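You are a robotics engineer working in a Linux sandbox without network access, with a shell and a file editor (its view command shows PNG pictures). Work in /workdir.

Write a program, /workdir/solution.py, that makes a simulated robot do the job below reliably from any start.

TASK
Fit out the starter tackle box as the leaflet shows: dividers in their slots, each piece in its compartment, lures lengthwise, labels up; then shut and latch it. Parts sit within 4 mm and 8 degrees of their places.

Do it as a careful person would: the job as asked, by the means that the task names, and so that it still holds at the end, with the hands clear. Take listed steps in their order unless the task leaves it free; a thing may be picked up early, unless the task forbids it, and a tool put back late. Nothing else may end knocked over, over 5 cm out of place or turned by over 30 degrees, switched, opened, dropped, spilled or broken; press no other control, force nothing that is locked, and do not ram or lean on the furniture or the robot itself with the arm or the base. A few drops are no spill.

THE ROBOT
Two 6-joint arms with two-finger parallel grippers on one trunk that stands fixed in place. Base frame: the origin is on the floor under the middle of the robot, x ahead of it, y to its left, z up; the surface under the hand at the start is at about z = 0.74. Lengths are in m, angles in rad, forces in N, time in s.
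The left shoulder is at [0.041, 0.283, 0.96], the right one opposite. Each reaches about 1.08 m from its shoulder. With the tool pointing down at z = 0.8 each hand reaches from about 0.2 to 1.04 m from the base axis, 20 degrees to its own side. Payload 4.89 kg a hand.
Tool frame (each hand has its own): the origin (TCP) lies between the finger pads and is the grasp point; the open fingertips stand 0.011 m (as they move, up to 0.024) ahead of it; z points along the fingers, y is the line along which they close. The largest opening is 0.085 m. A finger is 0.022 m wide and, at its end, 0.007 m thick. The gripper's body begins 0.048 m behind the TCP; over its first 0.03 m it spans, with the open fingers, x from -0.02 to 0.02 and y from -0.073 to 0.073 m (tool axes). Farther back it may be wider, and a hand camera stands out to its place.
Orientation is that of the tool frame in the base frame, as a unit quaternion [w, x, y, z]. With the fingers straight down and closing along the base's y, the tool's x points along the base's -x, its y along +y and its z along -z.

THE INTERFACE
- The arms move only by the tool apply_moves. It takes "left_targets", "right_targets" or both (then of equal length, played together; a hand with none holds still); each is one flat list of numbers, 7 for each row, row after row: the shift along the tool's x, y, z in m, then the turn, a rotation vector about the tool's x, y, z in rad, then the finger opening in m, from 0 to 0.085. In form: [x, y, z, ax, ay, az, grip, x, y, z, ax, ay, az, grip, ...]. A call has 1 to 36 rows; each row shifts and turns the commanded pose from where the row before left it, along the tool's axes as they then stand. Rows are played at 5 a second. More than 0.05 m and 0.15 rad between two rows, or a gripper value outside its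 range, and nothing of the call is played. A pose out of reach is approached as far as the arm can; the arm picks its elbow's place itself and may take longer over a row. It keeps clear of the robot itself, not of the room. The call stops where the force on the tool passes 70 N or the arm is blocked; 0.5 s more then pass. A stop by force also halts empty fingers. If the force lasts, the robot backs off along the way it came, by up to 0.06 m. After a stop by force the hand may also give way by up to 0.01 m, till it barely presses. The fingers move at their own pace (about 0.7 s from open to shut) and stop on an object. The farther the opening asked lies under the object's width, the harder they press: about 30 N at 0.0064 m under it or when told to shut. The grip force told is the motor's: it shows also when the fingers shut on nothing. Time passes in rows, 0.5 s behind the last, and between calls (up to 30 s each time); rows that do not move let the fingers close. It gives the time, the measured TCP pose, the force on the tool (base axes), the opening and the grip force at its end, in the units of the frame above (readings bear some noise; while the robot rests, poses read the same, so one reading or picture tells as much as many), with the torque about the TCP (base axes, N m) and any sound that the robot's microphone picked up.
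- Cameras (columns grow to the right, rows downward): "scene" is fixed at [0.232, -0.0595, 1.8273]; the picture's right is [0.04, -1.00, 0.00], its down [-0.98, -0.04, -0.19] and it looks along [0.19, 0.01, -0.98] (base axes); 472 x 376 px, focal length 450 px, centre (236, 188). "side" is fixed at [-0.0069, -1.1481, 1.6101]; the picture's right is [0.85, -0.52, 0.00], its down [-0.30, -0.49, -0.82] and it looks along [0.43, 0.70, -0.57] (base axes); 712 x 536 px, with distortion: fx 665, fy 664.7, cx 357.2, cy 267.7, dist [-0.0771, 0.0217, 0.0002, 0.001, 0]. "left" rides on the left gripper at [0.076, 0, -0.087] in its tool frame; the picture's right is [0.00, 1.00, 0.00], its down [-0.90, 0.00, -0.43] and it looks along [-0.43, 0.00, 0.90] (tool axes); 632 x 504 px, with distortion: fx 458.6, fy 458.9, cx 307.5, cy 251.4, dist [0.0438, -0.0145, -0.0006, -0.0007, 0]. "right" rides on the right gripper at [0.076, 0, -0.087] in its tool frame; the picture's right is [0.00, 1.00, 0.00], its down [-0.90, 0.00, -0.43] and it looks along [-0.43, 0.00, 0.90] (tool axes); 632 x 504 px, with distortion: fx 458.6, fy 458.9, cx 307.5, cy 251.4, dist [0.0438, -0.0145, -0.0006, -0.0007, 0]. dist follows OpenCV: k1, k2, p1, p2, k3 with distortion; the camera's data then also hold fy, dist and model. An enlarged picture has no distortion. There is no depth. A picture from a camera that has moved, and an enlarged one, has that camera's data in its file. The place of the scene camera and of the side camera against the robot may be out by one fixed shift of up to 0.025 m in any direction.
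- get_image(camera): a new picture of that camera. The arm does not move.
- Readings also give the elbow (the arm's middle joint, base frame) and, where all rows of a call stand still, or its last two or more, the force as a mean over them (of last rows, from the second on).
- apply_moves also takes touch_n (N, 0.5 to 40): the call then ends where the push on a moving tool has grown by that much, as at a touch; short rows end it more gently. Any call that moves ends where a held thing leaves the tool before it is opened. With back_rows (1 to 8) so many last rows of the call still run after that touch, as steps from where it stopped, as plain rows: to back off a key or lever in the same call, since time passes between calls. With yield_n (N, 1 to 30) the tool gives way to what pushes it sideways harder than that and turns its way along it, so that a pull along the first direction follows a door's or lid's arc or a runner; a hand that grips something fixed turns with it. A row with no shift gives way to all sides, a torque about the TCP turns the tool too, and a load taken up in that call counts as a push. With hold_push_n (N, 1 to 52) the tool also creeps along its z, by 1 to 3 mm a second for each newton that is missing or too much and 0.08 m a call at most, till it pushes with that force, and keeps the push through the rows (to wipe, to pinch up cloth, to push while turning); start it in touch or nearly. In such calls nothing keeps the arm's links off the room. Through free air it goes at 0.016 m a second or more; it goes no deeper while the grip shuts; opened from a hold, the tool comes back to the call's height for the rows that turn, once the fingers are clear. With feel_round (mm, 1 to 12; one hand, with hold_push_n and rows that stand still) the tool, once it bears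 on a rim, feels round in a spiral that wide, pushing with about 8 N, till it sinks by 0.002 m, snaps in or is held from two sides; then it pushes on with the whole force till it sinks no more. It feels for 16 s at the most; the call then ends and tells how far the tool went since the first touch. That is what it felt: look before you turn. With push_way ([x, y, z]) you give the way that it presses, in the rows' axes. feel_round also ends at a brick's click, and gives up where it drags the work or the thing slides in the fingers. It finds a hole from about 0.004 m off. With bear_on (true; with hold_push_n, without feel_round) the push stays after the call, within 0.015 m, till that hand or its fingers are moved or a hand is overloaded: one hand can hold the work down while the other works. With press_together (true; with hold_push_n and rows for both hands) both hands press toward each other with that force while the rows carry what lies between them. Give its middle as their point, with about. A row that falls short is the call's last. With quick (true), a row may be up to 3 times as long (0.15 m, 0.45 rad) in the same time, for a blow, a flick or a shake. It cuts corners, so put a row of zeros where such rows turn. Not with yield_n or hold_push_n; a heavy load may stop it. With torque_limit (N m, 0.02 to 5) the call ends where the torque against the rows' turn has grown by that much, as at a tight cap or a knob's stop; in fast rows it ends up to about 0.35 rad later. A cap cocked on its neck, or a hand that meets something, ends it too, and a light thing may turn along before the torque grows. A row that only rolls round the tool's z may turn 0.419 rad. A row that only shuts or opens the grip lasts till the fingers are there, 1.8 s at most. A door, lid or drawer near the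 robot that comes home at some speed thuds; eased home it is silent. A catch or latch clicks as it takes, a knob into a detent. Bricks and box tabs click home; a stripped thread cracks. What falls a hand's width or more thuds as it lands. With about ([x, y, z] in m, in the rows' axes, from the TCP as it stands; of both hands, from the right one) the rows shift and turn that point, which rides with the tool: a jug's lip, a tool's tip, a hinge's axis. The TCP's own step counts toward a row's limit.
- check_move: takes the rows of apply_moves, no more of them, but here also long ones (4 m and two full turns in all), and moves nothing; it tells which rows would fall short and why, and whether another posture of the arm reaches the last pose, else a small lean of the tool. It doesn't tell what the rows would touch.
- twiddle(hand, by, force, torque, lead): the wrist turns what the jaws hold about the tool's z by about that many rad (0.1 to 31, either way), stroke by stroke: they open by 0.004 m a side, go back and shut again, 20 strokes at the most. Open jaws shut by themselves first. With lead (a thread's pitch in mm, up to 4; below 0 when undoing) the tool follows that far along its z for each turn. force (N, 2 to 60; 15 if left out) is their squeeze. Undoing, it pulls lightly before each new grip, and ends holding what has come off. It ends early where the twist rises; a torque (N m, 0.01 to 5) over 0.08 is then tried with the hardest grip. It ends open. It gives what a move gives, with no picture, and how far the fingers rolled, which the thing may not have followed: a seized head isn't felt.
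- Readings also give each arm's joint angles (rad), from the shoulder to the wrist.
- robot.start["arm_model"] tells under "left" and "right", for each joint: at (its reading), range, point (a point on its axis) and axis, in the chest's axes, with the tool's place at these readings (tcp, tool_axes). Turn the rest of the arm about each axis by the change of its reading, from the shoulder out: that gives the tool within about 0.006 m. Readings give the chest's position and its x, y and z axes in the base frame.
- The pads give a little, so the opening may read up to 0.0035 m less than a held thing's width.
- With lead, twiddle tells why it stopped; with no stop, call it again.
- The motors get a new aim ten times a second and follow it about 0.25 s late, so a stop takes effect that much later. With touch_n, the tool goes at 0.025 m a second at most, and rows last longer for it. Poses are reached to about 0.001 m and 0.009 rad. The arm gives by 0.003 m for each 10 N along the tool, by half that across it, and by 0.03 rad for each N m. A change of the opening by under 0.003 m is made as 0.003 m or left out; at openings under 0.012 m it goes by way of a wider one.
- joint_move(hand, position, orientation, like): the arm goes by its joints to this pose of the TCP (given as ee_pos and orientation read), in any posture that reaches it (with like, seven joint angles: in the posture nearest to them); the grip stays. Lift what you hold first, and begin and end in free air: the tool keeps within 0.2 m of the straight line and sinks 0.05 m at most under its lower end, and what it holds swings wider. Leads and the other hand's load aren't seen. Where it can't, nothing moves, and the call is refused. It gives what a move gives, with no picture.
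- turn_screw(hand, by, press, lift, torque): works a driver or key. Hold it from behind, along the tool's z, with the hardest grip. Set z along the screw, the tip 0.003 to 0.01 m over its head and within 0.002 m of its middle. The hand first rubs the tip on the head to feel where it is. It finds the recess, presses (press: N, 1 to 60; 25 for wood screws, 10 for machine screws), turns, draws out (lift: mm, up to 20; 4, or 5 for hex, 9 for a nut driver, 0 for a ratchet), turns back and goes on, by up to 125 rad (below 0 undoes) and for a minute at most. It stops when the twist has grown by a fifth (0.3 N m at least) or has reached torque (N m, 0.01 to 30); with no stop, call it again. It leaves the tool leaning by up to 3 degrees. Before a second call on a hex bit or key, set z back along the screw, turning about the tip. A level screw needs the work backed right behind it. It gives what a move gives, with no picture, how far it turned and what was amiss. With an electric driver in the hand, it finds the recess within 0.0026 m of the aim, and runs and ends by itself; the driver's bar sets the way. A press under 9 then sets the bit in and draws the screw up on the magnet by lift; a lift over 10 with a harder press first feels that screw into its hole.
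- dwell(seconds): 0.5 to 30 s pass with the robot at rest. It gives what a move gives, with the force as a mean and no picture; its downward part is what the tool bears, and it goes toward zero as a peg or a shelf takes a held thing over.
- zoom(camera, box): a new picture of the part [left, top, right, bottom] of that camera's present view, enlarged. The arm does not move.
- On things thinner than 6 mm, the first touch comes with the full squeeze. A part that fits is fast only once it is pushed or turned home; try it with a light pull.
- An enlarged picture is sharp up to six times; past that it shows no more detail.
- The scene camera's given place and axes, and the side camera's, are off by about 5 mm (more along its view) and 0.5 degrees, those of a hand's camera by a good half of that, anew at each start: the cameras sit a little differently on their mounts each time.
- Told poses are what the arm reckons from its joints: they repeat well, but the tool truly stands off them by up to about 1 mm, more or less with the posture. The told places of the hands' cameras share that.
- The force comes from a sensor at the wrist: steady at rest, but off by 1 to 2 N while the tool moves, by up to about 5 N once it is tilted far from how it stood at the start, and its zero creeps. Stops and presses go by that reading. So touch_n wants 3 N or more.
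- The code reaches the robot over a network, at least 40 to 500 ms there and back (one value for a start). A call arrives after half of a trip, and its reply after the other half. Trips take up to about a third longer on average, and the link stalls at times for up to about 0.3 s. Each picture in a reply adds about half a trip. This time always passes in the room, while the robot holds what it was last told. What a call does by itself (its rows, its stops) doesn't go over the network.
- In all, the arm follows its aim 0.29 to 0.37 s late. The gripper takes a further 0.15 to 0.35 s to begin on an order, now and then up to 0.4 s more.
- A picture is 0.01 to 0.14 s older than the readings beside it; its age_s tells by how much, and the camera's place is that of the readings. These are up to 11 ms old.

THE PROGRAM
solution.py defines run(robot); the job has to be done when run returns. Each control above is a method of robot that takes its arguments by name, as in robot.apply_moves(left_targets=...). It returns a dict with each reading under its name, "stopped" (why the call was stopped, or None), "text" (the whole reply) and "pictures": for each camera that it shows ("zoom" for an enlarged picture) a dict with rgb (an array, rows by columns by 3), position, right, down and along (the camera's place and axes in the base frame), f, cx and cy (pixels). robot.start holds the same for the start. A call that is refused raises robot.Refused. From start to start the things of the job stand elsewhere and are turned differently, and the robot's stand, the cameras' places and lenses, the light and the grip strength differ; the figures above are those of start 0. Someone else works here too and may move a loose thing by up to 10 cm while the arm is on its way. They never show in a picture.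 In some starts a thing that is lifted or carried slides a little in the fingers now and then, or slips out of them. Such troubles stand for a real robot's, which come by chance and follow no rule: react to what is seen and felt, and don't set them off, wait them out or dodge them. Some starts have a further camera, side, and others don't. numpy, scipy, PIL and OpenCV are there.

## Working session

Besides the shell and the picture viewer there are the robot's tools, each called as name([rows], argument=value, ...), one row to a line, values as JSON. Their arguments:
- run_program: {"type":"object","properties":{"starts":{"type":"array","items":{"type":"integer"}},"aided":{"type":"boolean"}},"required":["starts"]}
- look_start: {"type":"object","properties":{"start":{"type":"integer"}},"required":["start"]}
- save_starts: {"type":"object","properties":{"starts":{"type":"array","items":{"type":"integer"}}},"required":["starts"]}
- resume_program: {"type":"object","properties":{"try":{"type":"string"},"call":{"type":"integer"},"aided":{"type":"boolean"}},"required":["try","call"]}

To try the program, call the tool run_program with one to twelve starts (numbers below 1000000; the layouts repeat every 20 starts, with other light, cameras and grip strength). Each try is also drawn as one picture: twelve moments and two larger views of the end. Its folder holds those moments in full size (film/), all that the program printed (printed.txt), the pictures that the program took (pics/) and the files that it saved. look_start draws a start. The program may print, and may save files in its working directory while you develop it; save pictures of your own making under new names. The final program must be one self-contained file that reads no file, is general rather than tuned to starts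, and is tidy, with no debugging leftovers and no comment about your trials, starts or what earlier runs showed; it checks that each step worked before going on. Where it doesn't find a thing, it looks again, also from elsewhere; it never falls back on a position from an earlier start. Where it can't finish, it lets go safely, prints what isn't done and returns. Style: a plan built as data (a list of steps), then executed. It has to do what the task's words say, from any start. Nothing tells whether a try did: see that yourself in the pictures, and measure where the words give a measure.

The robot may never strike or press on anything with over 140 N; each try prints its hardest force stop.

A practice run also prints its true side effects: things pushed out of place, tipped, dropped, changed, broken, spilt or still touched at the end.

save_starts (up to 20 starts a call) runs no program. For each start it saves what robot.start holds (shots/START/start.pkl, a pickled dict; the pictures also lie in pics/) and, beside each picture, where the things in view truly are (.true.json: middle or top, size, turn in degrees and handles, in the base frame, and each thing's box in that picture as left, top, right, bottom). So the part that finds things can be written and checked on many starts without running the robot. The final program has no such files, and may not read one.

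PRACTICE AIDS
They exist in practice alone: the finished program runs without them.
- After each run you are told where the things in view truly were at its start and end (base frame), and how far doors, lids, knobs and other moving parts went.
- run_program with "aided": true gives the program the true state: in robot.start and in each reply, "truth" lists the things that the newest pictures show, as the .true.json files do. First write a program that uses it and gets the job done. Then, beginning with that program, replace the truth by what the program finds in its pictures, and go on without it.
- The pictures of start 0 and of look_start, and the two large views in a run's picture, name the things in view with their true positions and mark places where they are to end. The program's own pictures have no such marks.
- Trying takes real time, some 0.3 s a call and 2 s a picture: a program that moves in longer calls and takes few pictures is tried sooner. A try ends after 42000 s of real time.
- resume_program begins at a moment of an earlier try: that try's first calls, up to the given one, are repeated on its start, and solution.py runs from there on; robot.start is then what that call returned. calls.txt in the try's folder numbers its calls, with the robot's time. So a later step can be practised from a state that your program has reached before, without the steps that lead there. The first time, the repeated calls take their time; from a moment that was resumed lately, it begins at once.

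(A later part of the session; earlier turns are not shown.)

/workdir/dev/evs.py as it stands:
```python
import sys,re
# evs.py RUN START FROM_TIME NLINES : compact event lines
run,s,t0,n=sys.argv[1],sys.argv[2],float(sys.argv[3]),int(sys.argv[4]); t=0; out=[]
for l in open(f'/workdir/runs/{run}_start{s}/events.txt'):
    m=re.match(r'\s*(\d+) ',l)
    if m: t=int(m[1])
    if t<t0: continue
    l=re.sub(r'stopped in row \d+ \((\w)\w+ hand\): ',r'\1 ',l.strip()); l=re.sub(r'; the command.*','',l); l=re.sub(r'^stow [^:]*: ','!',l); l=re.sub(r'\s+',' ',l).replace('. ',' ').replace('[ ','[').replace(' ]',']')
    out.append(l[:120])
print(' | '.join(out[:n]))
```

```bash
cd /workdir; grep -n "> stow popper" runs/031_start239/events.txt | head -1; python3 dev/evs.py 031 239 $(grep -m1 "> stow popper" runs/031_start239/events.txt | cut -d' ' -f1) 14; echo; python3 dev/evs.py 031 236 $(grep -m1 "> stow divider 4" runs/031_start236/events.txt | cut -d' ' -f1) 16; echo;  python3 dev/evs.py 031 236 $(grep -m1 "> stow bobber" runs/031_start236/events.txt | cut -d' ' -f1) 8; echo; python3 dev/evs.py 031 231 $(grep -m1 "> stow divider 3" runs/031_start231/events.txt | cut -d' ' -f1) 22; head -3 runs/031_start239/calls.txt | cut -c1-200
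```

```text
58:755 > stow popper
755 > stow popper | 755 pick right lure 0 lean 0 room 20.0 | 780 BOX True 35.6 check_box | !the popper does not go into its place | 789 BOX False 0.0 check_box | 791 BOX True 11.2 look_at_box | 798 set aside | !the popper does not go into its place | 815 pick left lure 0 lean 0 room 20.0 | 838 BOX False 0.0 check_box | 841 BOX False 0.0 look_at_box | 844 BOX True 12.3 look_at_box | !the popper does not go into its place | 853 BOX False 0.0 check_box

178 > stow divider 4 | 178 pick right divider 0 lean -0.35 room 14.0 | 213 STOP r it sank and bears again, or is held from two sides | !the divider 4 does not go into its place | 217 BOX False 0.0 check_box | 219 BOX False 0.0 look_at_box | 221 BOX False 0.0 look_at_box | 226 BOX False 0.0 look_at_box | 228 BOX False 0.0 look_at_box | !the box does not look as it should | 231 BOX False 0.0 check_box | 233 BOX True 12.2 look_at_box | 258 STOP r it sank and bears again, or is held from two sides | 265 BOX True 8.5 check_box | 269 touch 4.7 | 271 > stow divider 5

619 > stow bobber | 619 pick right ball 0 lean 0 room 20.0 | !the bobber does not go into its place | 650 set aside | !the bobber does not go into its place | 664 pick left ball 0 lean 0 room 20.0 | 685 BOX False 0.0 check_box | 687 BOX True 14.1 look_at_box

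153 > stow divider 3 | 153 pick left divider 0 lean 0 room 14.0 | 162 STOP l the held thing left the tool | !the divider 3 has not come along | 164 pick left divider 0 lean 0 room 14.0 | 173 set aside | 197 all divider 3 [0.4 0.8 0.1] tilt 1 true 0 box [-187.5 -162.8 17.1] divider | !the left hand cannot take the divider 3 to its place | 197 pick left divider 0 lean 0 room 20.0 | 213 set aside | 237 all divider 3 [0.7 0.4 0.4] tilt 1 true 0 box [-187.9 -163.5 17.4] divider | !the left hand cannot take the divider 3 to its place | 237 pick left divider 0 lean 0 room 20.0 | 253 set aside | 277 all divider 3 [0.8 0.6 0.5] tilt 1 true 0 box [-187.5 -162.3 17.5] divider | !the left hand cannot take the divider 3 to its place | 277 pick left divider 0 lean 0 room 20.0 | 293 set aside | 317 all divider 3 [0.2 1.1 0.6] tilt 1 true 0 box [-187.7 -163.1 17.6] divider | !the left hand cannot take the divider 3 to its place | 317 pick left divider 0 lean 0 room 20.0 | 332 set aside
1 3.0 s apply_moves
2 3.4 s get_image
3 3.9 s get_image
```

```bash
cd /workdir; ls; wc -l src/*; ls runs 2>/dev/null | tail -5; cat dev/ed.py; cat dev/a2.py
```

```text
dev
events.txt
pics
runs
shots
solution.py
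src
start0
tools.py
v
   214 src/00_head.py
   144 src/10_kin.py
   144 src/20_picture.py
   123 src/22_box.py
   101 src/24_survey.py
   230 src/26_close.py
   179 src/28_fallen.py
   149 src/30_motion.py
   164 src/35_poses.py
   339 src/40_bench.py
   121 src/42_lid.py
   292 src/44_job.py
   232 src/46_job.py
    55 src/50_plan.py
  2487 total
031_start235
031_start236
031_start237
031_start238
031_start239
def sub(path,old,new,count=1):
    p='/workdir/src/'+path if not path.startswith('/') else path; s=open(p).read()
    assert s.count(old)>=1,(path,old[:60])
    assert count!=1 or s.count(old)==1,('many',path,old[:60])
    open(p,'w').write(s.replace(old,new))
def cut(path,start,end,new):
    p='/workdir/src/'+path if not path.startswith('/') else path; s=open(p).read()
    a=s.index(start); b=s.index(end,a+1) if end else len(s)
    open(p,'w').write(s[:a]+new+s[b:])


import pickle, traceback, inspect, builtins
EV=open('events.txt','w')
def print(*a): builtins.print(*a,file=EV,flush=True)
np.set_printoptions(precision=1,suppress=True,linewidth=170)
def named(truth):
    out={}; k=1; c=0
    for t in truth:
        n=t['name']
        if n=='divider': n=f'divider {k}'; k+=1
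        elif n=='crankbait': n=('green crankbait','purple crankbait')[c]; c+=1
        elif n.endswith('tackle box'): n='box'
        elif 'sinker' in n: n='sinker'
        out[n]=t
    return out
def tframe(t): return Frame(*t['centre'][:2],np.radians(t['yaw']))
LOG=[]; Plain=Job
class Job(Plain):
    tag=''; truth={}
    def __init__(self,robot):
        job=self
        class R:
            def __getattr__(s,n): return getattr(robot,n)
            def apply_moves(s,**k):
                r=robot.apply_moves(**k)
                if r['stopped'] and 'as was asked' not in r['stopped']: print('  %.0f STOP'%r['time'],r['stopped'][:110])
                for l in r['text'].split('\n'):
                    if 'heard' in l: print('  %.0f'%r['time'],l)
                return r
            def get_image(s,**k):
                r=robot.get_image(**k); job.rawpic=r['pictures'][k['camera']]; job.raw=r.get('truth',[]); job.truth=named(job.raw); return r
        super().__init__(R())
    def now(self): return '  %.0f'%self.arms.reading['time']
    def picture(self,hand):
        p=super().picture(hand); d=dict(self.rawpic); st=[f.function for f in inspect.stack()[1:6] if f.function not in('view','<listcomp>','views_of')]
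        d['rgb']=cv2.imencode('.jpg',d['rgb'][...,::-1],[cv2.IMWRITE_JPEG_QUALITY,95,cv2.IMWRITE_JPEG_SAMPLING_FACTOR,cv2.IMWRITE_JPEG_SAMPLING_FACTOR_444])[1]
        LOG.append(dict(name=st[0],by=st[1],part=self.tag,hand=hand,pic=d,truth=self.raw,tool=p.tool,gap=self.arms.gap(hand),fix=self.fix[hand],load=self.arms.load[hand],wood=self.wood[hand],seen={n:(f.origin,f.axes) for n,f in self.seen.items()},time=self.arms.reading['time'],lid=self.lid,rack=self.rack and (*self.rack.xy,self.rack.yaw),box=self.box and (*self.box.xy,self.box.yaw)))
        return p
    def attempt(self,step):
        self.tag=step.arguments[0] if step.arguments else step.action; print('%.0f >'%self.arms.reading['time'],describe(step))
        ok=super().attempt(step)
        if 'box' in self.truth and self.tag in PIECES and self.tag in self.truth:
            B=tframe(self.truth['box']); t=self.truth[self.tag]; print('  RESULT',self.tag,(B.local(t['centre'])[:2]-PLACES[self.tag][:2])*1e3,'yaw %.0f tilt %.0f'%(np.degrees(wrap(np.radians(t['yaw'])-B.yaw)),t['tilt']),'boxerr',B.local(self.box.origin)[:2]*1e3)
        if step.action=='take_stock' and self.box: print('  seen',len(self.seen),'rack',self.rack and self.rack.xy*1e3,'bar',self.bar and self.bar.xy*1e3)
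        pickle.dump(dict(table=self.table and (self.table[0].xy,self.table[1]),leaflet=self.leaflet and (*self.leaflet.xy,self.leaflet.yaw)),open('room.pkl','wb'))
        return ok
    def carry_out(self,step):
        try: super().carry_out(step)
        except Trouble: raise
        except Exception: print('  Error',traceback.format_exc()[-600:]); raise
    def hand_over(self):
        print(self.now(),'hand over'); super().hand_over(); self.picture(self.grasp.hand); self.inhand()
    def see_held_divider(self,frame):
        f=super().see_held_divider(frame); t=min([t for t in self.raw if t['name']=='divider'],key=lambda t:np.linalg.norm(t['centre']-MEETING))
        print('  held: before',(centre_of(DIVIDER,frame)-t['centre'])@frame.axes*1e3,'after',(centre_of(DIVIDER,f)-t['centre'])@frame.axes*1e3,'turn',np.degrees(Rotation.from_matrix(frame.axes.T@f.axes).as_rotvec())); return f
    def inhand(self):
        g=self.grasp; tool=self.arms.measured(g.hand); c=[t for t in self.raw if np.linalg.norm(t['centre']-tool[:3])<.06]
        if c: print('  inhand',(c[0]['centre']-tool[:3])@tool_axes(tool)*1e3,'tilt',c[0]['tilt'],'tool %.0f'%np.degrees(np.hypot(*tool[3:5])))
    def examine_all_round(self,name,frame):
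        ok=super().examine_all_round(name,frame); D=[t for t in self.raw if t['name']=='divider'] if name in DIVIDERS else [self.truth[name]] if name in self.truth else []
        if ok and D:
            f=self.seen[name]; c=centre_of(PARTS[name],f); t=min(D,key=lambda t:np.linalg.norm(t['centre']-c)); e=(c-t['centre'])*1e3
            print(self.now(),'ALLERR' if np.linalg.norm(e)>4 else 'all',name,e,'tilt %.0f true %.0f'%(np.degrees(np.arccos(f.axes[2,2])),t['tilt']),'box',self.box.local(c)*1e3,self.ways(name)[0][0].kind)
        else: print(self.now(),'MISS all',name,'at',self.box.local(frame.origin)*1e3,'true',[(self.box.local(t['centre'])*1e3,t['tilt']) for t in D if name in PIECES])
        return ok
    def pick(self,g):
        print(self.now(),'pick',g.hand,self.ways(g.name)[g.way][0].kind,g.way,'lean',g.lean,g.fork and round(np.degrees(g.lid)) or '','room %.1f'%(self.grasp_room(g)*1e3)); super().pick(g)
    def drag(self,name,shift,turn_by):
        print(self.now(),'drag',name,shift@self.box.axes*1e3,'%.0f'%np.degrees(turn_by)); super().drag(name,shift,turn_by)
    def set_aside(self):
        print(self.now(),'set aside'); super().set_aside()
    def locate(self,name,pictures,frame,reach):
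        ok=super().locate(name,pictures,frame,reach)
        if not ok: print(self.now(),'MISS',name,len(pictures))
        elif name in PIECES and name in self.truth:
            e=(self.seen[name].xy-self.truth[name]['centre'][:2])*1e3
            if np.linalg.norm(e)>2.5: print(self.now(),'LOCERR',name,e,len(pictures))
        return ok
    def follow_box(self,picture,reach=.005):
        old=self.box; ok=super().follow_box(picture,reach); d=np.linalg.norm(old.xy-self.box.xy)
        if not ok or d>.002: print(self.now(),'BOX',ok,'%.1f'%(d*1e3),inspect.stack()[1].function)
        return ok
    def touch_down(self,*a):
        r=super().touch_down(*a); print(self.now(),'touch %.1f'%(r[1]*1e3)); return r
_se=slot_error
def slot_error(p,f):
    e=_se(p,f)
    if e>.001: print('  slot error %.1f'%(e*1e3))
    return e
_run=run
def run(robot):
    try: _run(robot)
    except Exception: print(traceback.format_exc()); builtins.print('CRASH')
    pickle.dump(LOG,open('log.pkl','wb'))
```

```bash
cd /workdir; cat src/00_head.py src/46_job.py src/50_plan.py
```

```text
"""Fit out the starter tackle box as its leaflet shows, then shut and latch it.

The job is the list PLAN at the end of the file. Everything is found with the
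hand cameras, which are calibrated on the box before the work begins.

A tool pose is six numbers: x, y, z, lean about the base's x and y, and yaw.
Box axes: u to the right, v from the latch to the hinge, z up from the table.
"""
from collections import namedtuple
from itertools import cycle, product

import cv2
import numpy as np
from scipy import ndimage
from scipy.optimize import least_squares
from scipy.spatial.transform import Rotation

HANDS = ("left", "right")
TABLE = 0.74
TABLE_DEPTH = 0.69
ALL_ROUND = np.arange(12) * np.pi / 6
UP = np.array([0.0, 0.0, 1.0])

# The box.
BOX_HALF = np.array([0.1125, 0.093])
RIM, FLOOR, WALL = 0.040, 0.004, 0.003
CHANNELS = {"front": -0.061, "middle": 0.0, "back": 0.061}
SLOTS = {1: -0.05475, 2: -0.01825, 3: 0.01825, 4: 0.05475}
HINGE = np.array([0.094, 0.042])
TAB_LENGTH, TAB_U = 0.199, 0.070
LID_OPEN = np.radians(136)
LATCH_HINGE = np.array([-0.096, 0.014])

# The leaflet on its stand, and the coloured marks on it (colour, depth behind
# the foot edge, offset to the left of its middle, height).
LEAFLET_WIDTH, LEAFLET_HEIGHT, LEAFLET_LEAN = 0.42, 0.305, np.radians(30)
LEAFLET_MARKS = (("blue", 0.113, 0.157, 0.201), ("pink", 0.077, 0.158, 0.137),
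                 ("purple", 0.040, 0.139, 0.075), ("red", 0.077, 0.080, 0.138),
                 ("green", 0.077, -0.015, 0.137), ("yellow", 0.040, -0.041, 0.075))

# The rack of dividers, and a wooden bar that is only in the way.
RACK_HALF, RACK_PITCH, RACK_TOP, RACK_FLOOR = np.array([0.102, 0.035]), 0.034, 0.016, 0.005
BAR_HALF = np.array([0.060, 0.0175])

# The parts. The fingertips hold one `depth` under its top. A lure's width includes its hooks,
# so its body's `axis` is off the middle, and `hold` is how far toward its head the fingers
# take it so that they miss the ribs of unused slots. A tin's label bears a `ring`, and its
# `rims` are the radius and height of each edge and the colour above it. `relief` is how
# much it counts that the part is lighter than what lies round it. A shape with a `remedy`
# stands in for a part that has fallen over, and tells what is done once that is picked.
Part = namedtuple("Part", "kind colours length width height depth hold axis ring relief rims remedy",
                  defaults=[0.0, 0.0, 0.0, 0.0, (), None])
HAND_OVER, SET_ASIDE = "hand over", "set aside"


def tin(colour, width, ring, *rims):
    return Part("tin", (colour,), width, width, rims[-1][1], 0.006, ring=ring,
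                rims=tuple(rim if len(rim) == 3 else (*rim, colour) for rim in rims))


PIECES = {
    "leader spool": tin("blue", 0.044, 0.0154, (0.022, 0), (0.022, 0.0025, "white"), (0.022, 0.0155), (0.022, 0.018)),
    "bead jar": tin("pink", 0.042, 0.0144, (0.020, 0), (0.021, 0.020), (0.021, 0.029)),
    "hook tin": tin("yellow", 0.042, 0.0162, (0.020, 0, "cream"), (0.021, 0.013), (0.021, 0.020)),
    "green crankbait": Part("lure", ("green",), 0.073, 0.0275, 0.016, 0.013, hold=0.0055, axis=0.003),
    "purple crankbait": Part("lure", ("purple",), 0.073, 0.0275, 0.016, 0.013, hold=-0.0055, axis=0.003),
    "split shot tin": tin("dark", 0.042, 0.0162, (0.020, 0, "cream"), (0.021, 0.013), (0.021, 0.020)),
    "popper": Part("lure", ("white",), 0.092, 0.0256, 0.019, 0.016, axis=0.003),
    "bobber": Part("ball", ("red", "white"), 0.0322, 0.030, 0.031, 0.021),
    "sinker": Part("ball", ("dark",), 0.0273, 0.025, 0.026, 0.0185),
}
DIVIDER = Part("divider", ("orange",), 0.057, 0.002, 0.035, 0.015)
# A divider whose face is turned up may glare.
GLARING = DIVIDER._replace(colours=("orange", "salmon"))
LID = Part("lid", ("white",), *2 * BOX_HALF, 0.004, 0.0)
DIVIDERS = [f"divider {number}" for number in range(1, 7)]
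PARTS = {**PIECES, **dict.fromkeys(DIVIDERS, DIVIDER)}

# A lure's body, by the lure's length: places along it and half widths there, in mm.
LURE_BODIES = {0.073: ((-37.5, -34, -23.5, -10, 3.5, 19, 27, 30), (1.8, 3.3, 5.6, 8.6, 11.1, 10.1, 6.1, 3.1)),
               0.092: ((-46, -41, -19, 10, 29, 46, 48), (1.8, 3.4, 6.8, 10.2, 9.8, 8.5, 7.5))}

# Ranges of hue (degrees), saturation and lightness, with the table's colour as the standard.
COLOURS = {
    "wood": ((45, 80), (0.22, 0.52), (-0.9, 0.6)),
    "rack": ((30, 67), (0.47, 9), (-9, -0.15)),
    "orange": ((32, 68), (0.75, 9), (-9, 9)),
    "salmon": ((25, 52), (0.60, 0.9), (-0.45, 9)),
    "olive": ((82, 135), (0.15, 0.70), (-9, -0.45)),
    "yellow": ((74, 91), (0.70, 9), (-9, 9)),
    "green": ((91, 145), (0.70, 9), (-1.2, 9)),
    "blue": ((205, 265), (0.18, 9), (-9, 9)),
    "purple": ((280, 322), (0.22, 9), (-9, 9)),
    "pink": ((323, 348), (0.25, 9), (-9, 9)),
    "red": ((352, 385), (0.60, 9), (-9, 9)),
    "dark": ((-999, 999), (-1, 0.19), (-9, -0.20)),
    "white": ((-999, 999), (-1, 0.19), (-0.15, 9)),
    "cream": ((-999, 999), (-1, 0.45), (-0.7, 9)),
}
# Typical tints: log red over green, and log green over blue.
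TINTS = {"orange": (0.6, 1.0), "yellow": (0.2, 1.4), "green": (-0.3, 1.1), "blue": (-0.3, -0.6),
         "purple": (0.4, -0.5), "pink": (0.8, -0.4), "red": (1.4, 0.3), "dark": (0.03, 0.0),
         "white": (0.0, 0.0), "cream": (0.1, 0.15), "salmon": (0.6, 0.55)}
NEUTRAL = np.array([-0.15, -0.30])


class Trouble(Exception):
    """A step did not work out as planned."""


# ---------------------------------------------------------------- geometry

def wrap(angle):
    return (angle + np.pi) % (2 * np.pi) - np.pi


def unit(angle):
    return np.stack([np.cos(angle), np.sin(angle)], -1)


def turn(vector):
    return Rotation.from_rotvec(np.array(vector, float)).as_matrix()


def spin(yaw):
    return turn([0, 0, yaw])


class Frame:
    """A place and a heading on the table, or on something `level` above it. Things that
    have fallen over have `axes` of their own."""

    def __init__(self, x, y, yaw, level=0.0, axes=None):
        self.xy, self.yaw, self.level = np.array([x, y], float), float(yaw), level
        self.origin = np.array([x, y, TABLE + level])
        self.axes = spin(yaw) if axes is None else axes

    def world(self, points):
        return self.origin + np.asarray(points, float) @ self.axes.T

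    def local(self, points):
        return (np.asarray(points, float) - self.origin) @ self.axes

    def shifted(self, du, dv, dyaw=0.0, up=0.0):
        return Frame(*self.world([du, dv, 0])[:2], self.yaw + dyaw, self.level + up)

    def carried(self, start, end):
        """This frame, moved as the frame `start` is moved to `end`."""
        return frame_of(end.world(start.local(self.origin)), end.axes @ start.axes.T @ self.axes)

    def covers(self, points, half):
        return (abs(self.local(points)[..., :2]) < half).all(-1)

    @property
    def upright(self):
        return bool(self.axes[2, 2] > 0.98)


def frame_of(origin, axes):
    return Frame(*origin[:2], np.arctan2(axes[1, 0], axes[0, 0]), origin[2] - TABLE, axes)


def centre_of(part, frame):
    return frame.world([0, 0, part.height / 2])


def frame_about(part, centre, axes):
    return frame_of(centre - axes[:, 2] * part.height / 2, axes)


def pose(point, yaw, lean=(0.0, 0.0)):
    """Tool pose; the wrist leans toward the level vector `lean`, by its length in rad."""
    return np.array([*point, -lean[1], lean[0], yaw], float)


def tool_axes(poses):
    poses = np.asarray(poses, float)
    zero = np.zeros(poses.shape[:-1])
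    lean = turn(np.stack([poses[..., 3], poses[..., 4], zero], -1))
    return lean @ turn(np.stack([zero, zero, poses[..., 5]], -1)) * [-1, 1, -1]


def pose_of(point, axes):
    up = -axes[:, 2]
    tilt = np.arctan2(np.hypot(up[0], up[1]), up[2])
    lean = tilt * unit(np.arctan2(up[1], up[0]))
    level = turn([lean[1], -lean[0], 0]) @ axes
    return pose(point, np.arctan2(-level[1, 0], -level[0, 0]), lean)


def moved(tool, shift):
    return tool + np.r_[shift, 0, 0, 0]


def backed(tool, distance):
    """The pose drawn back along its fingers."""
    return moved(tool, -distance * tool_axes(tool)[:, 2])


def finger_tip(opening):
    """How far the fingertips stand ahead of the TCP."""
    return 0.0237 - 0.0127 * (opening / 0.085) ** 2.8


def between(waypoints, step=0.048, swing=0.145):
    """Poses along straight lines through the waypoints, the first one left out."""
    poses = []
    for a, b in zip(waypoints, waypoints[1:]):
        size = max(np.linalg.norm((b - a)[:3]) / step, np.linalg.norm((b - a)[3:]) / swing)
        count = int(np.ceil(size - 1e-6))
        poses += [a + (b - a) * k / count for k in range(1, count + 1)]
    return np.array(poses or [waypoints[-1]])


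# ---------------------------------------------------------------- putting parts down

class Job(Picking):
    """Takes the parts to their places."""

    def over_place(self, turn_by, rise):
        name, hand, _, lean = self.grasp[:4]
        return unwound(hand, moved(grasp_pose(PARTS[name], self.place(name), turn_by, lean), [0, 0, rise]))

    def bring_over_place(self, rise):
        """Carries the held part to over its place; gives the hand's turn against the place."""
        arms, hand = self.arms, self.grasp.hand
        self.park(other_hand(hand))
        rooms = self.release_rooms(self.grasp)
        goals = {turn_by: self.over_place(turn_by, rise) for turn_by in rooms if rooms[turn_by] > 0}
        for turn_by in sorted(goals, key=lambda key: 0.001 * abs(goals[key][5] - arms.aim[hand][5]) - rooms[key]):
            if arms.route(hand, goals[turn_by], self.blocks()):
                self.go(hand, goals[turn_by])
                self.check_box(hand)
                if np.linalg.norm(self.over_place(turn_by, rise) - arms.aim[hand]) > 0.03:
                    self.go(hand, self.over_place(turn_by, rise))
                return turn_by
        name = self.grasp.name
        self.set_aside()
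        raise Trouble(f"the {hand} hand cannot take the {name} to its place")

    def thread_divider(self, turn_by):
        """Brings the held divider's foot into its slot, feeling round if it stands on the ribs."""
        arms, hand = self.arms, self.grasp.hand
        stopped = arms.line(hand, self.over_place(turn_by, 0.023), step=0.0015, touch_n=9)
        self.check_load()
        if stopped:
            arms.feel_in(hand)

    def put(self):
        """Lowers the held part into its place and lets go once it is down."""
        arms, (name, hand, _, lean) = self.arms, self.grasp[:4]
        part = PARTS[name]
        above, drop = RIM + 0.006 - FLOOR, drop_height(part, lean)
        turn_by = self.bring_over_place(above + 0.052)
        arms.line(hand, self.over_place(turn_by, above), step=0.025, rest=2)
        self.check_load()
        if part is DIVIDER:
            self.thread_divider(turn_by)
        down = self.over_place(turn_by, drop - 0.0003)
        arms.line(hand, np.r_[arms.aim[hand][:2], down[2:]], step=0.004, touch_n=9 if part is DIVIDER else 5)
        self.check_load()
        short = (arms.measured(hand) - down)[2]
        if short > (0.018 if part is DIVIDER else 0.009):
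            arms.rise(hand, above - drop - short, step=0.007)
            self.misses.append((name, "put"))
            if self.misses.count((name, "put")) > 1:
                self.set_aside()
            raise Trouble(f"the {name} does not go into its place")
        arms.set_grip(hand, release_width(part))
        self.forget_load()
        self.fallen.discard(name)
        self.seen[name] = self.place(name)
        arms.rise(hand, max(above - drop - 0.002, 0.01), step=0.007)
        arms.rise(hand, 0.05, rest=2)

    # ------------------------------------------------------------ checking and putting right

    def touch_down(self, name, points, yaws, opening, shift=(0, 0, 0)):
        """Lowers the fingers onto a part till they touch, at the first of the points from which
        they can go on by `shift`. Gives the hand, and how far over the point it stopped."""
        blocks = self.solids(name, "table")
        for hand in self.free_hands(points[0]):
            self.park(other_hand(hand))
            for lean, point in product(LEANS, points):
                tools = [unwound(hand, fingertip_pose(point, yaw, lean)) for yaw in yaws]
                for tool in sorted(tools, key=lambda tool: abs(tool[5] - self.arms.aim[hand][5])):
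                    above = moved(tool, [0, 0, max(TABLE + RIM - point[2], 0) + 0.015])
                    if (self.room(hand, np.array([above, tool, moved(tool, shift)]), blocks, opening) > 0.002
                            and self.first_clear(hand, [above], opening=opening) is not None):
                        self.arms.set_grip(hand, opening)
                        self.go(hand, above, rest=1)
                        if not self.arms.line(hand, moved(tool, [0, 0, 0.003]), step=0.004, touch_n=3):
                            self.arms.line(hand, moved(tool, [0, 0, -0.005]), step=0.001, touch_n=3)
                        return hand, (self.arms.measured(hand) - tool)[2]
        raise Trouble(f"no fingertip can get onto the {name}")

    def press_divider(self, name):
        """Presses a divider home if it stands proud; tells whether its top is just under the rim."""
        place, opening = self.place(name), release_width(DIVIDER)
        beside = place.world([0, opening / 2 + 0.0035, DIVIDER.height])
        hand, height = self.touch_down(name, [beside], place.yaw + ALL_ROUND[::6], opening)
        if height > 0.002:
            before = self.arms.measured(hand)[2]
            self.arms.rise(hand, -height, step=0.002, touch_n=15)
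            height += self.arms.measured(hand)[2] - before
        self.arms.rise(hand, 0.04)
        return abs(height) < 0.003

    def check_divider(self, name):
        """A divider is home if it shows in line with its slot and feels level with the rim."""
        if name in self.seated:
            return
        picture = self.check_box(self.free_hands(self.box.origin)[0], 0.009)
        if slot_error(picture, self.place(name)) > 0.002 or not self.press_divider(name):
            self.lose(name, self.place(name), fallen=True)
            raise Trouble(f"the {name} does not stand in its slot")
        self.seated.add(name)

    def misfit(self, name):
        """The shift that would bring a part to its place, and the turn that lays a lure lengthwise."""
        frame, place = self.seen[name], self.place(name)
        return np.r_[place.xy - frame.xy, 0], wrap(2 * (place.yaw - frame.yaw)) / 2 * (PARTS[name].kind == "lure")

    def near_place(self, name):
        frame, reach = self.seen[name], 0.024 if name in PIECES else 0.0025
        down = frame.level < (0.01 if name in PIECES else RIM / 2)
        return frame.upright and down and np.linalg.norm(self.misfit(name)[0]) < reach

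    def drag(self, name, shift, turn_by):
        """Draws a part along with the fingertips. A ball rolls half as far as they go, and
        soon out from under them."""
        arms, part, frame = self.arms, self.parts[name], self.seen[name]
        top, way = summit(part, frame), shift / (np.linalg.norm(shift) + 1e-9)
        if part.kind == "ball":
            shift = 1.7 * way * min(np.linalg.norm(shift), 0.008)
        else:
            shift = shift + (spin(turn_by) - np.eye(3)) @ (top - centre_of(part, frame))
        points = [top + ahead * way for ahead in (0.002, 0.005, 0.008)]
        hand, _ = self.touch_down(name, points, self.box.yaw + ALL_ROUND[::3], 0.002, shift)
        pressed = moved(arms.aim[hand], [0, 0, -0.0012])
        arms.line(hand, pressed, pressed + np.r_[shift, 0, 0, turn_by], step=0.001, swing=0.03)
        arms.rise(hand, 0.01, step=0.003)
        arms.rise(hand, 0.04)

    def make_room(self, name):
        """Draws a part away from what is close round it; tells whether there was any room to gain."""
        part, frame, blocks = self.parts[name], self.seen[name], self.solids(name, "table")
        turning = part.kind in ("lure", "divider")

        def crowding(change):
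            points = changed(part, frame, np.r_[change[:2], 0, 0, 0, change[2] * turning]).world(surface(part))
            gaps = np.array([gap_to_blocks(points, [block]) for block in blocks])
            off_table = abs(self.table[0].local(points.mean(0))[:2]) - self.table[1] + 0.06
            return np.r_[np.exp(-gaps / 0.02), 50 * np.maximum(off_table, 0), change * [4, 4, 0.1]]

        change = least_squares(crowding, np.zeros(3), x_scale=[0.01, 0.01, 0.2]).x
        if np.linalg.norm(change * [1, 1, 0.03]) < 0.003:
            return False
        self.drag(name, np.r_[change[:2], 0], change[2])
        self.unseat(frame)
        self.forget_misses(name)
        self.lose(name, frame, fallen=True)
        return True

    def take_up(self, name):
        """Picks a part, making room round it if the fingers need that."""
        stubborn = sum(miss[0] == name for miss in self.misses) > 1
        grasp = None if stubborn else self.choose_grasp(name, (0.004, 0.0005))
        movable = name in PIECES or not self.seen[name].upright
        if grasp is None and movable and self.make_room(name):
            raise Trouble(f"the {name} had to be drawn clear")
        grasp = grasp or self.choose_grasp(name, (0.0005, -0.004))
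        if grasp is None:
            raise Trouble(f"no hand can take the {name}")
        self.pick(grasp)

    def check_piece(self, name):
        """Looks at a piece in its compartment, and brings it to the middle."""
        self.fallen.discard(name)
        for _ in range(4):
            self.lose(name, self.seen[name])
            if not (self.examine(name, self.last_seen[name]) and self.near_place(name)):
                self.lose(name, self.place(name), fallen=True)
                break
            shift, turn_by = self.misfit(name)
            if np.linalg.norm(shift) < 0.003 and abs(turn_by) < 0.1:
                return
            grasp = self.best_grasp(self.placing_grasps(name), 0.002) if PARTS[name].kind == "ball" else None
            if grasp:
                self.pick(grasp)
                self.put()
            else:
                self.drag(name, shift, turn_by)
                self.unseat(self.place(name))
            self.seen[name] = self.place(name)
        raise Trouble(f"the {name} does not sit in its place")

    def stow(self, name):
        """Takes a part from wherever it is to its place."""
        if self.grasp is None:
            if name not in self.seen:
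                self.search(name)
            if not self.near_place(name):
                self.take_up(name)
        if self.grasp and self.load.shape.remedy == HAND_OVER:
            self.hand_over()
        if self.grasp and self.load.shape.remedy:
            self.set_aside()
            raise Trouble(f"the {name} has to be taken up anew")
        if self.grasp:
            self.put()
        (self.check_piece if name in PIECES else self.check_divider)(name)

    # ------------------------------------------------------------ carrying out a step

    def tried(self, what, action, *arguments):
        """Runs an action; if it fails, prints why. Tells whether it worked."""
        try:
            action(*arguments)
            return True
        except Exception as trouble:
            print(f"{what}: {trouble}")
            return False

    def carry_out(self, step):
        self.check_load()
        self.lay_lid_back()
        getattr(self, step.action)(*step.arguments)

    def attempt(self, step):
        """Carries out a step, trying again after trouble; tells whether it is done."""
        if any(self.tried(describe(step), self.carry_out, step) for _ in range(TRIES)):
            return True
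        self.let_go()
        return False

    def let_go(self):
        """Lays the lid back, sets down what is held and takes the hands away."""
        self.tried("let go", self.check_load)
        self.tried("let go", self.lay_lid_back)
        if self.grasp:
            self.tried("let go", self.set_aside)
        for hand in HANDS if self.box else ():
            self.tried("let go", self.park, hand)


# ---------------------------------------------------------------- the plan

def slot(channel, number):
    return SLOTS[number], CHANNELS[channel], np.pi / 2


def compartment(channel, left, right):
    """The middle between two slots; 0 and 5 are the side walls."""
    ends = {0: WALL - BOX_HALF[0] - 0.001, **SLOTS, 5: BOX_HALF[0] - WALL + 0.001}
    return (ends[left] + ends[right]) / 2, CHANNELS[channel], 0.0


PLACES = {
    "divider 1": slot("back", 1), "divider 2": slot("back", 4),
    "divider 3": slot("middle", 1), "divider 4": slot("middle", 3),
    "divider 5": slot("front", 2), "divider 6": slot("front", 4),
    "leader spool": compartment("back", 0, 1), "split shot tin": compartment("back", 4, 5),
    "bead jar": compartment("middle", 0, 1), "hook tin": compartment("front", 4, 5),
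    "popper": compartment("back", 1, 4), "green crankbait": compartment("middle", 3, 5),
    "purple crankbait": compartment("front", 0, 2),
    "bobber": compartment("middle", 1, 3), "sinker": compartment("front", 2, 4),
}

Step = namedtuple("Step", "action arguments", defaults=[()])
TRIES, ROUNDS = 9, 2

# Stage after stage; within a stage the order is free, so a step that fails comes again later.
PLAN = [
    [Step("survey")],
    [Step("calibrate", (hand,)) for hand in HANDS],
    [Step("take_stock")],
    [Step("stow", (name,)) for name in DIVIDERS],
    [Step("stow", (name,)) for name in PLACES if name in PIECES],
    # Stowing a part that is in its place only checks it once more.
    [Step("stow", (name,)) for name in reversed(PLACES)],
    [Step("shut_lid")],
    [Step("latch")],
]


def describe(step):
    return " ".join([step.action.replace("_", " "), *step.arguments])


def run(robot):
    job = Job(robot)
    for number, steps in enumerate(PLAN):
        for _ in range(ROUNDS):
            steps = [step for step in steps if not job.attempt(step)]
        if steps:
            undone = dict.fromkeys(map(describe, sum(PLAN[number + 1:], steps)))
            print("Not done:", ", ".join(undone))
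            return
    job.let_go()
    print("The box is fitted out, shut and latched.")
```

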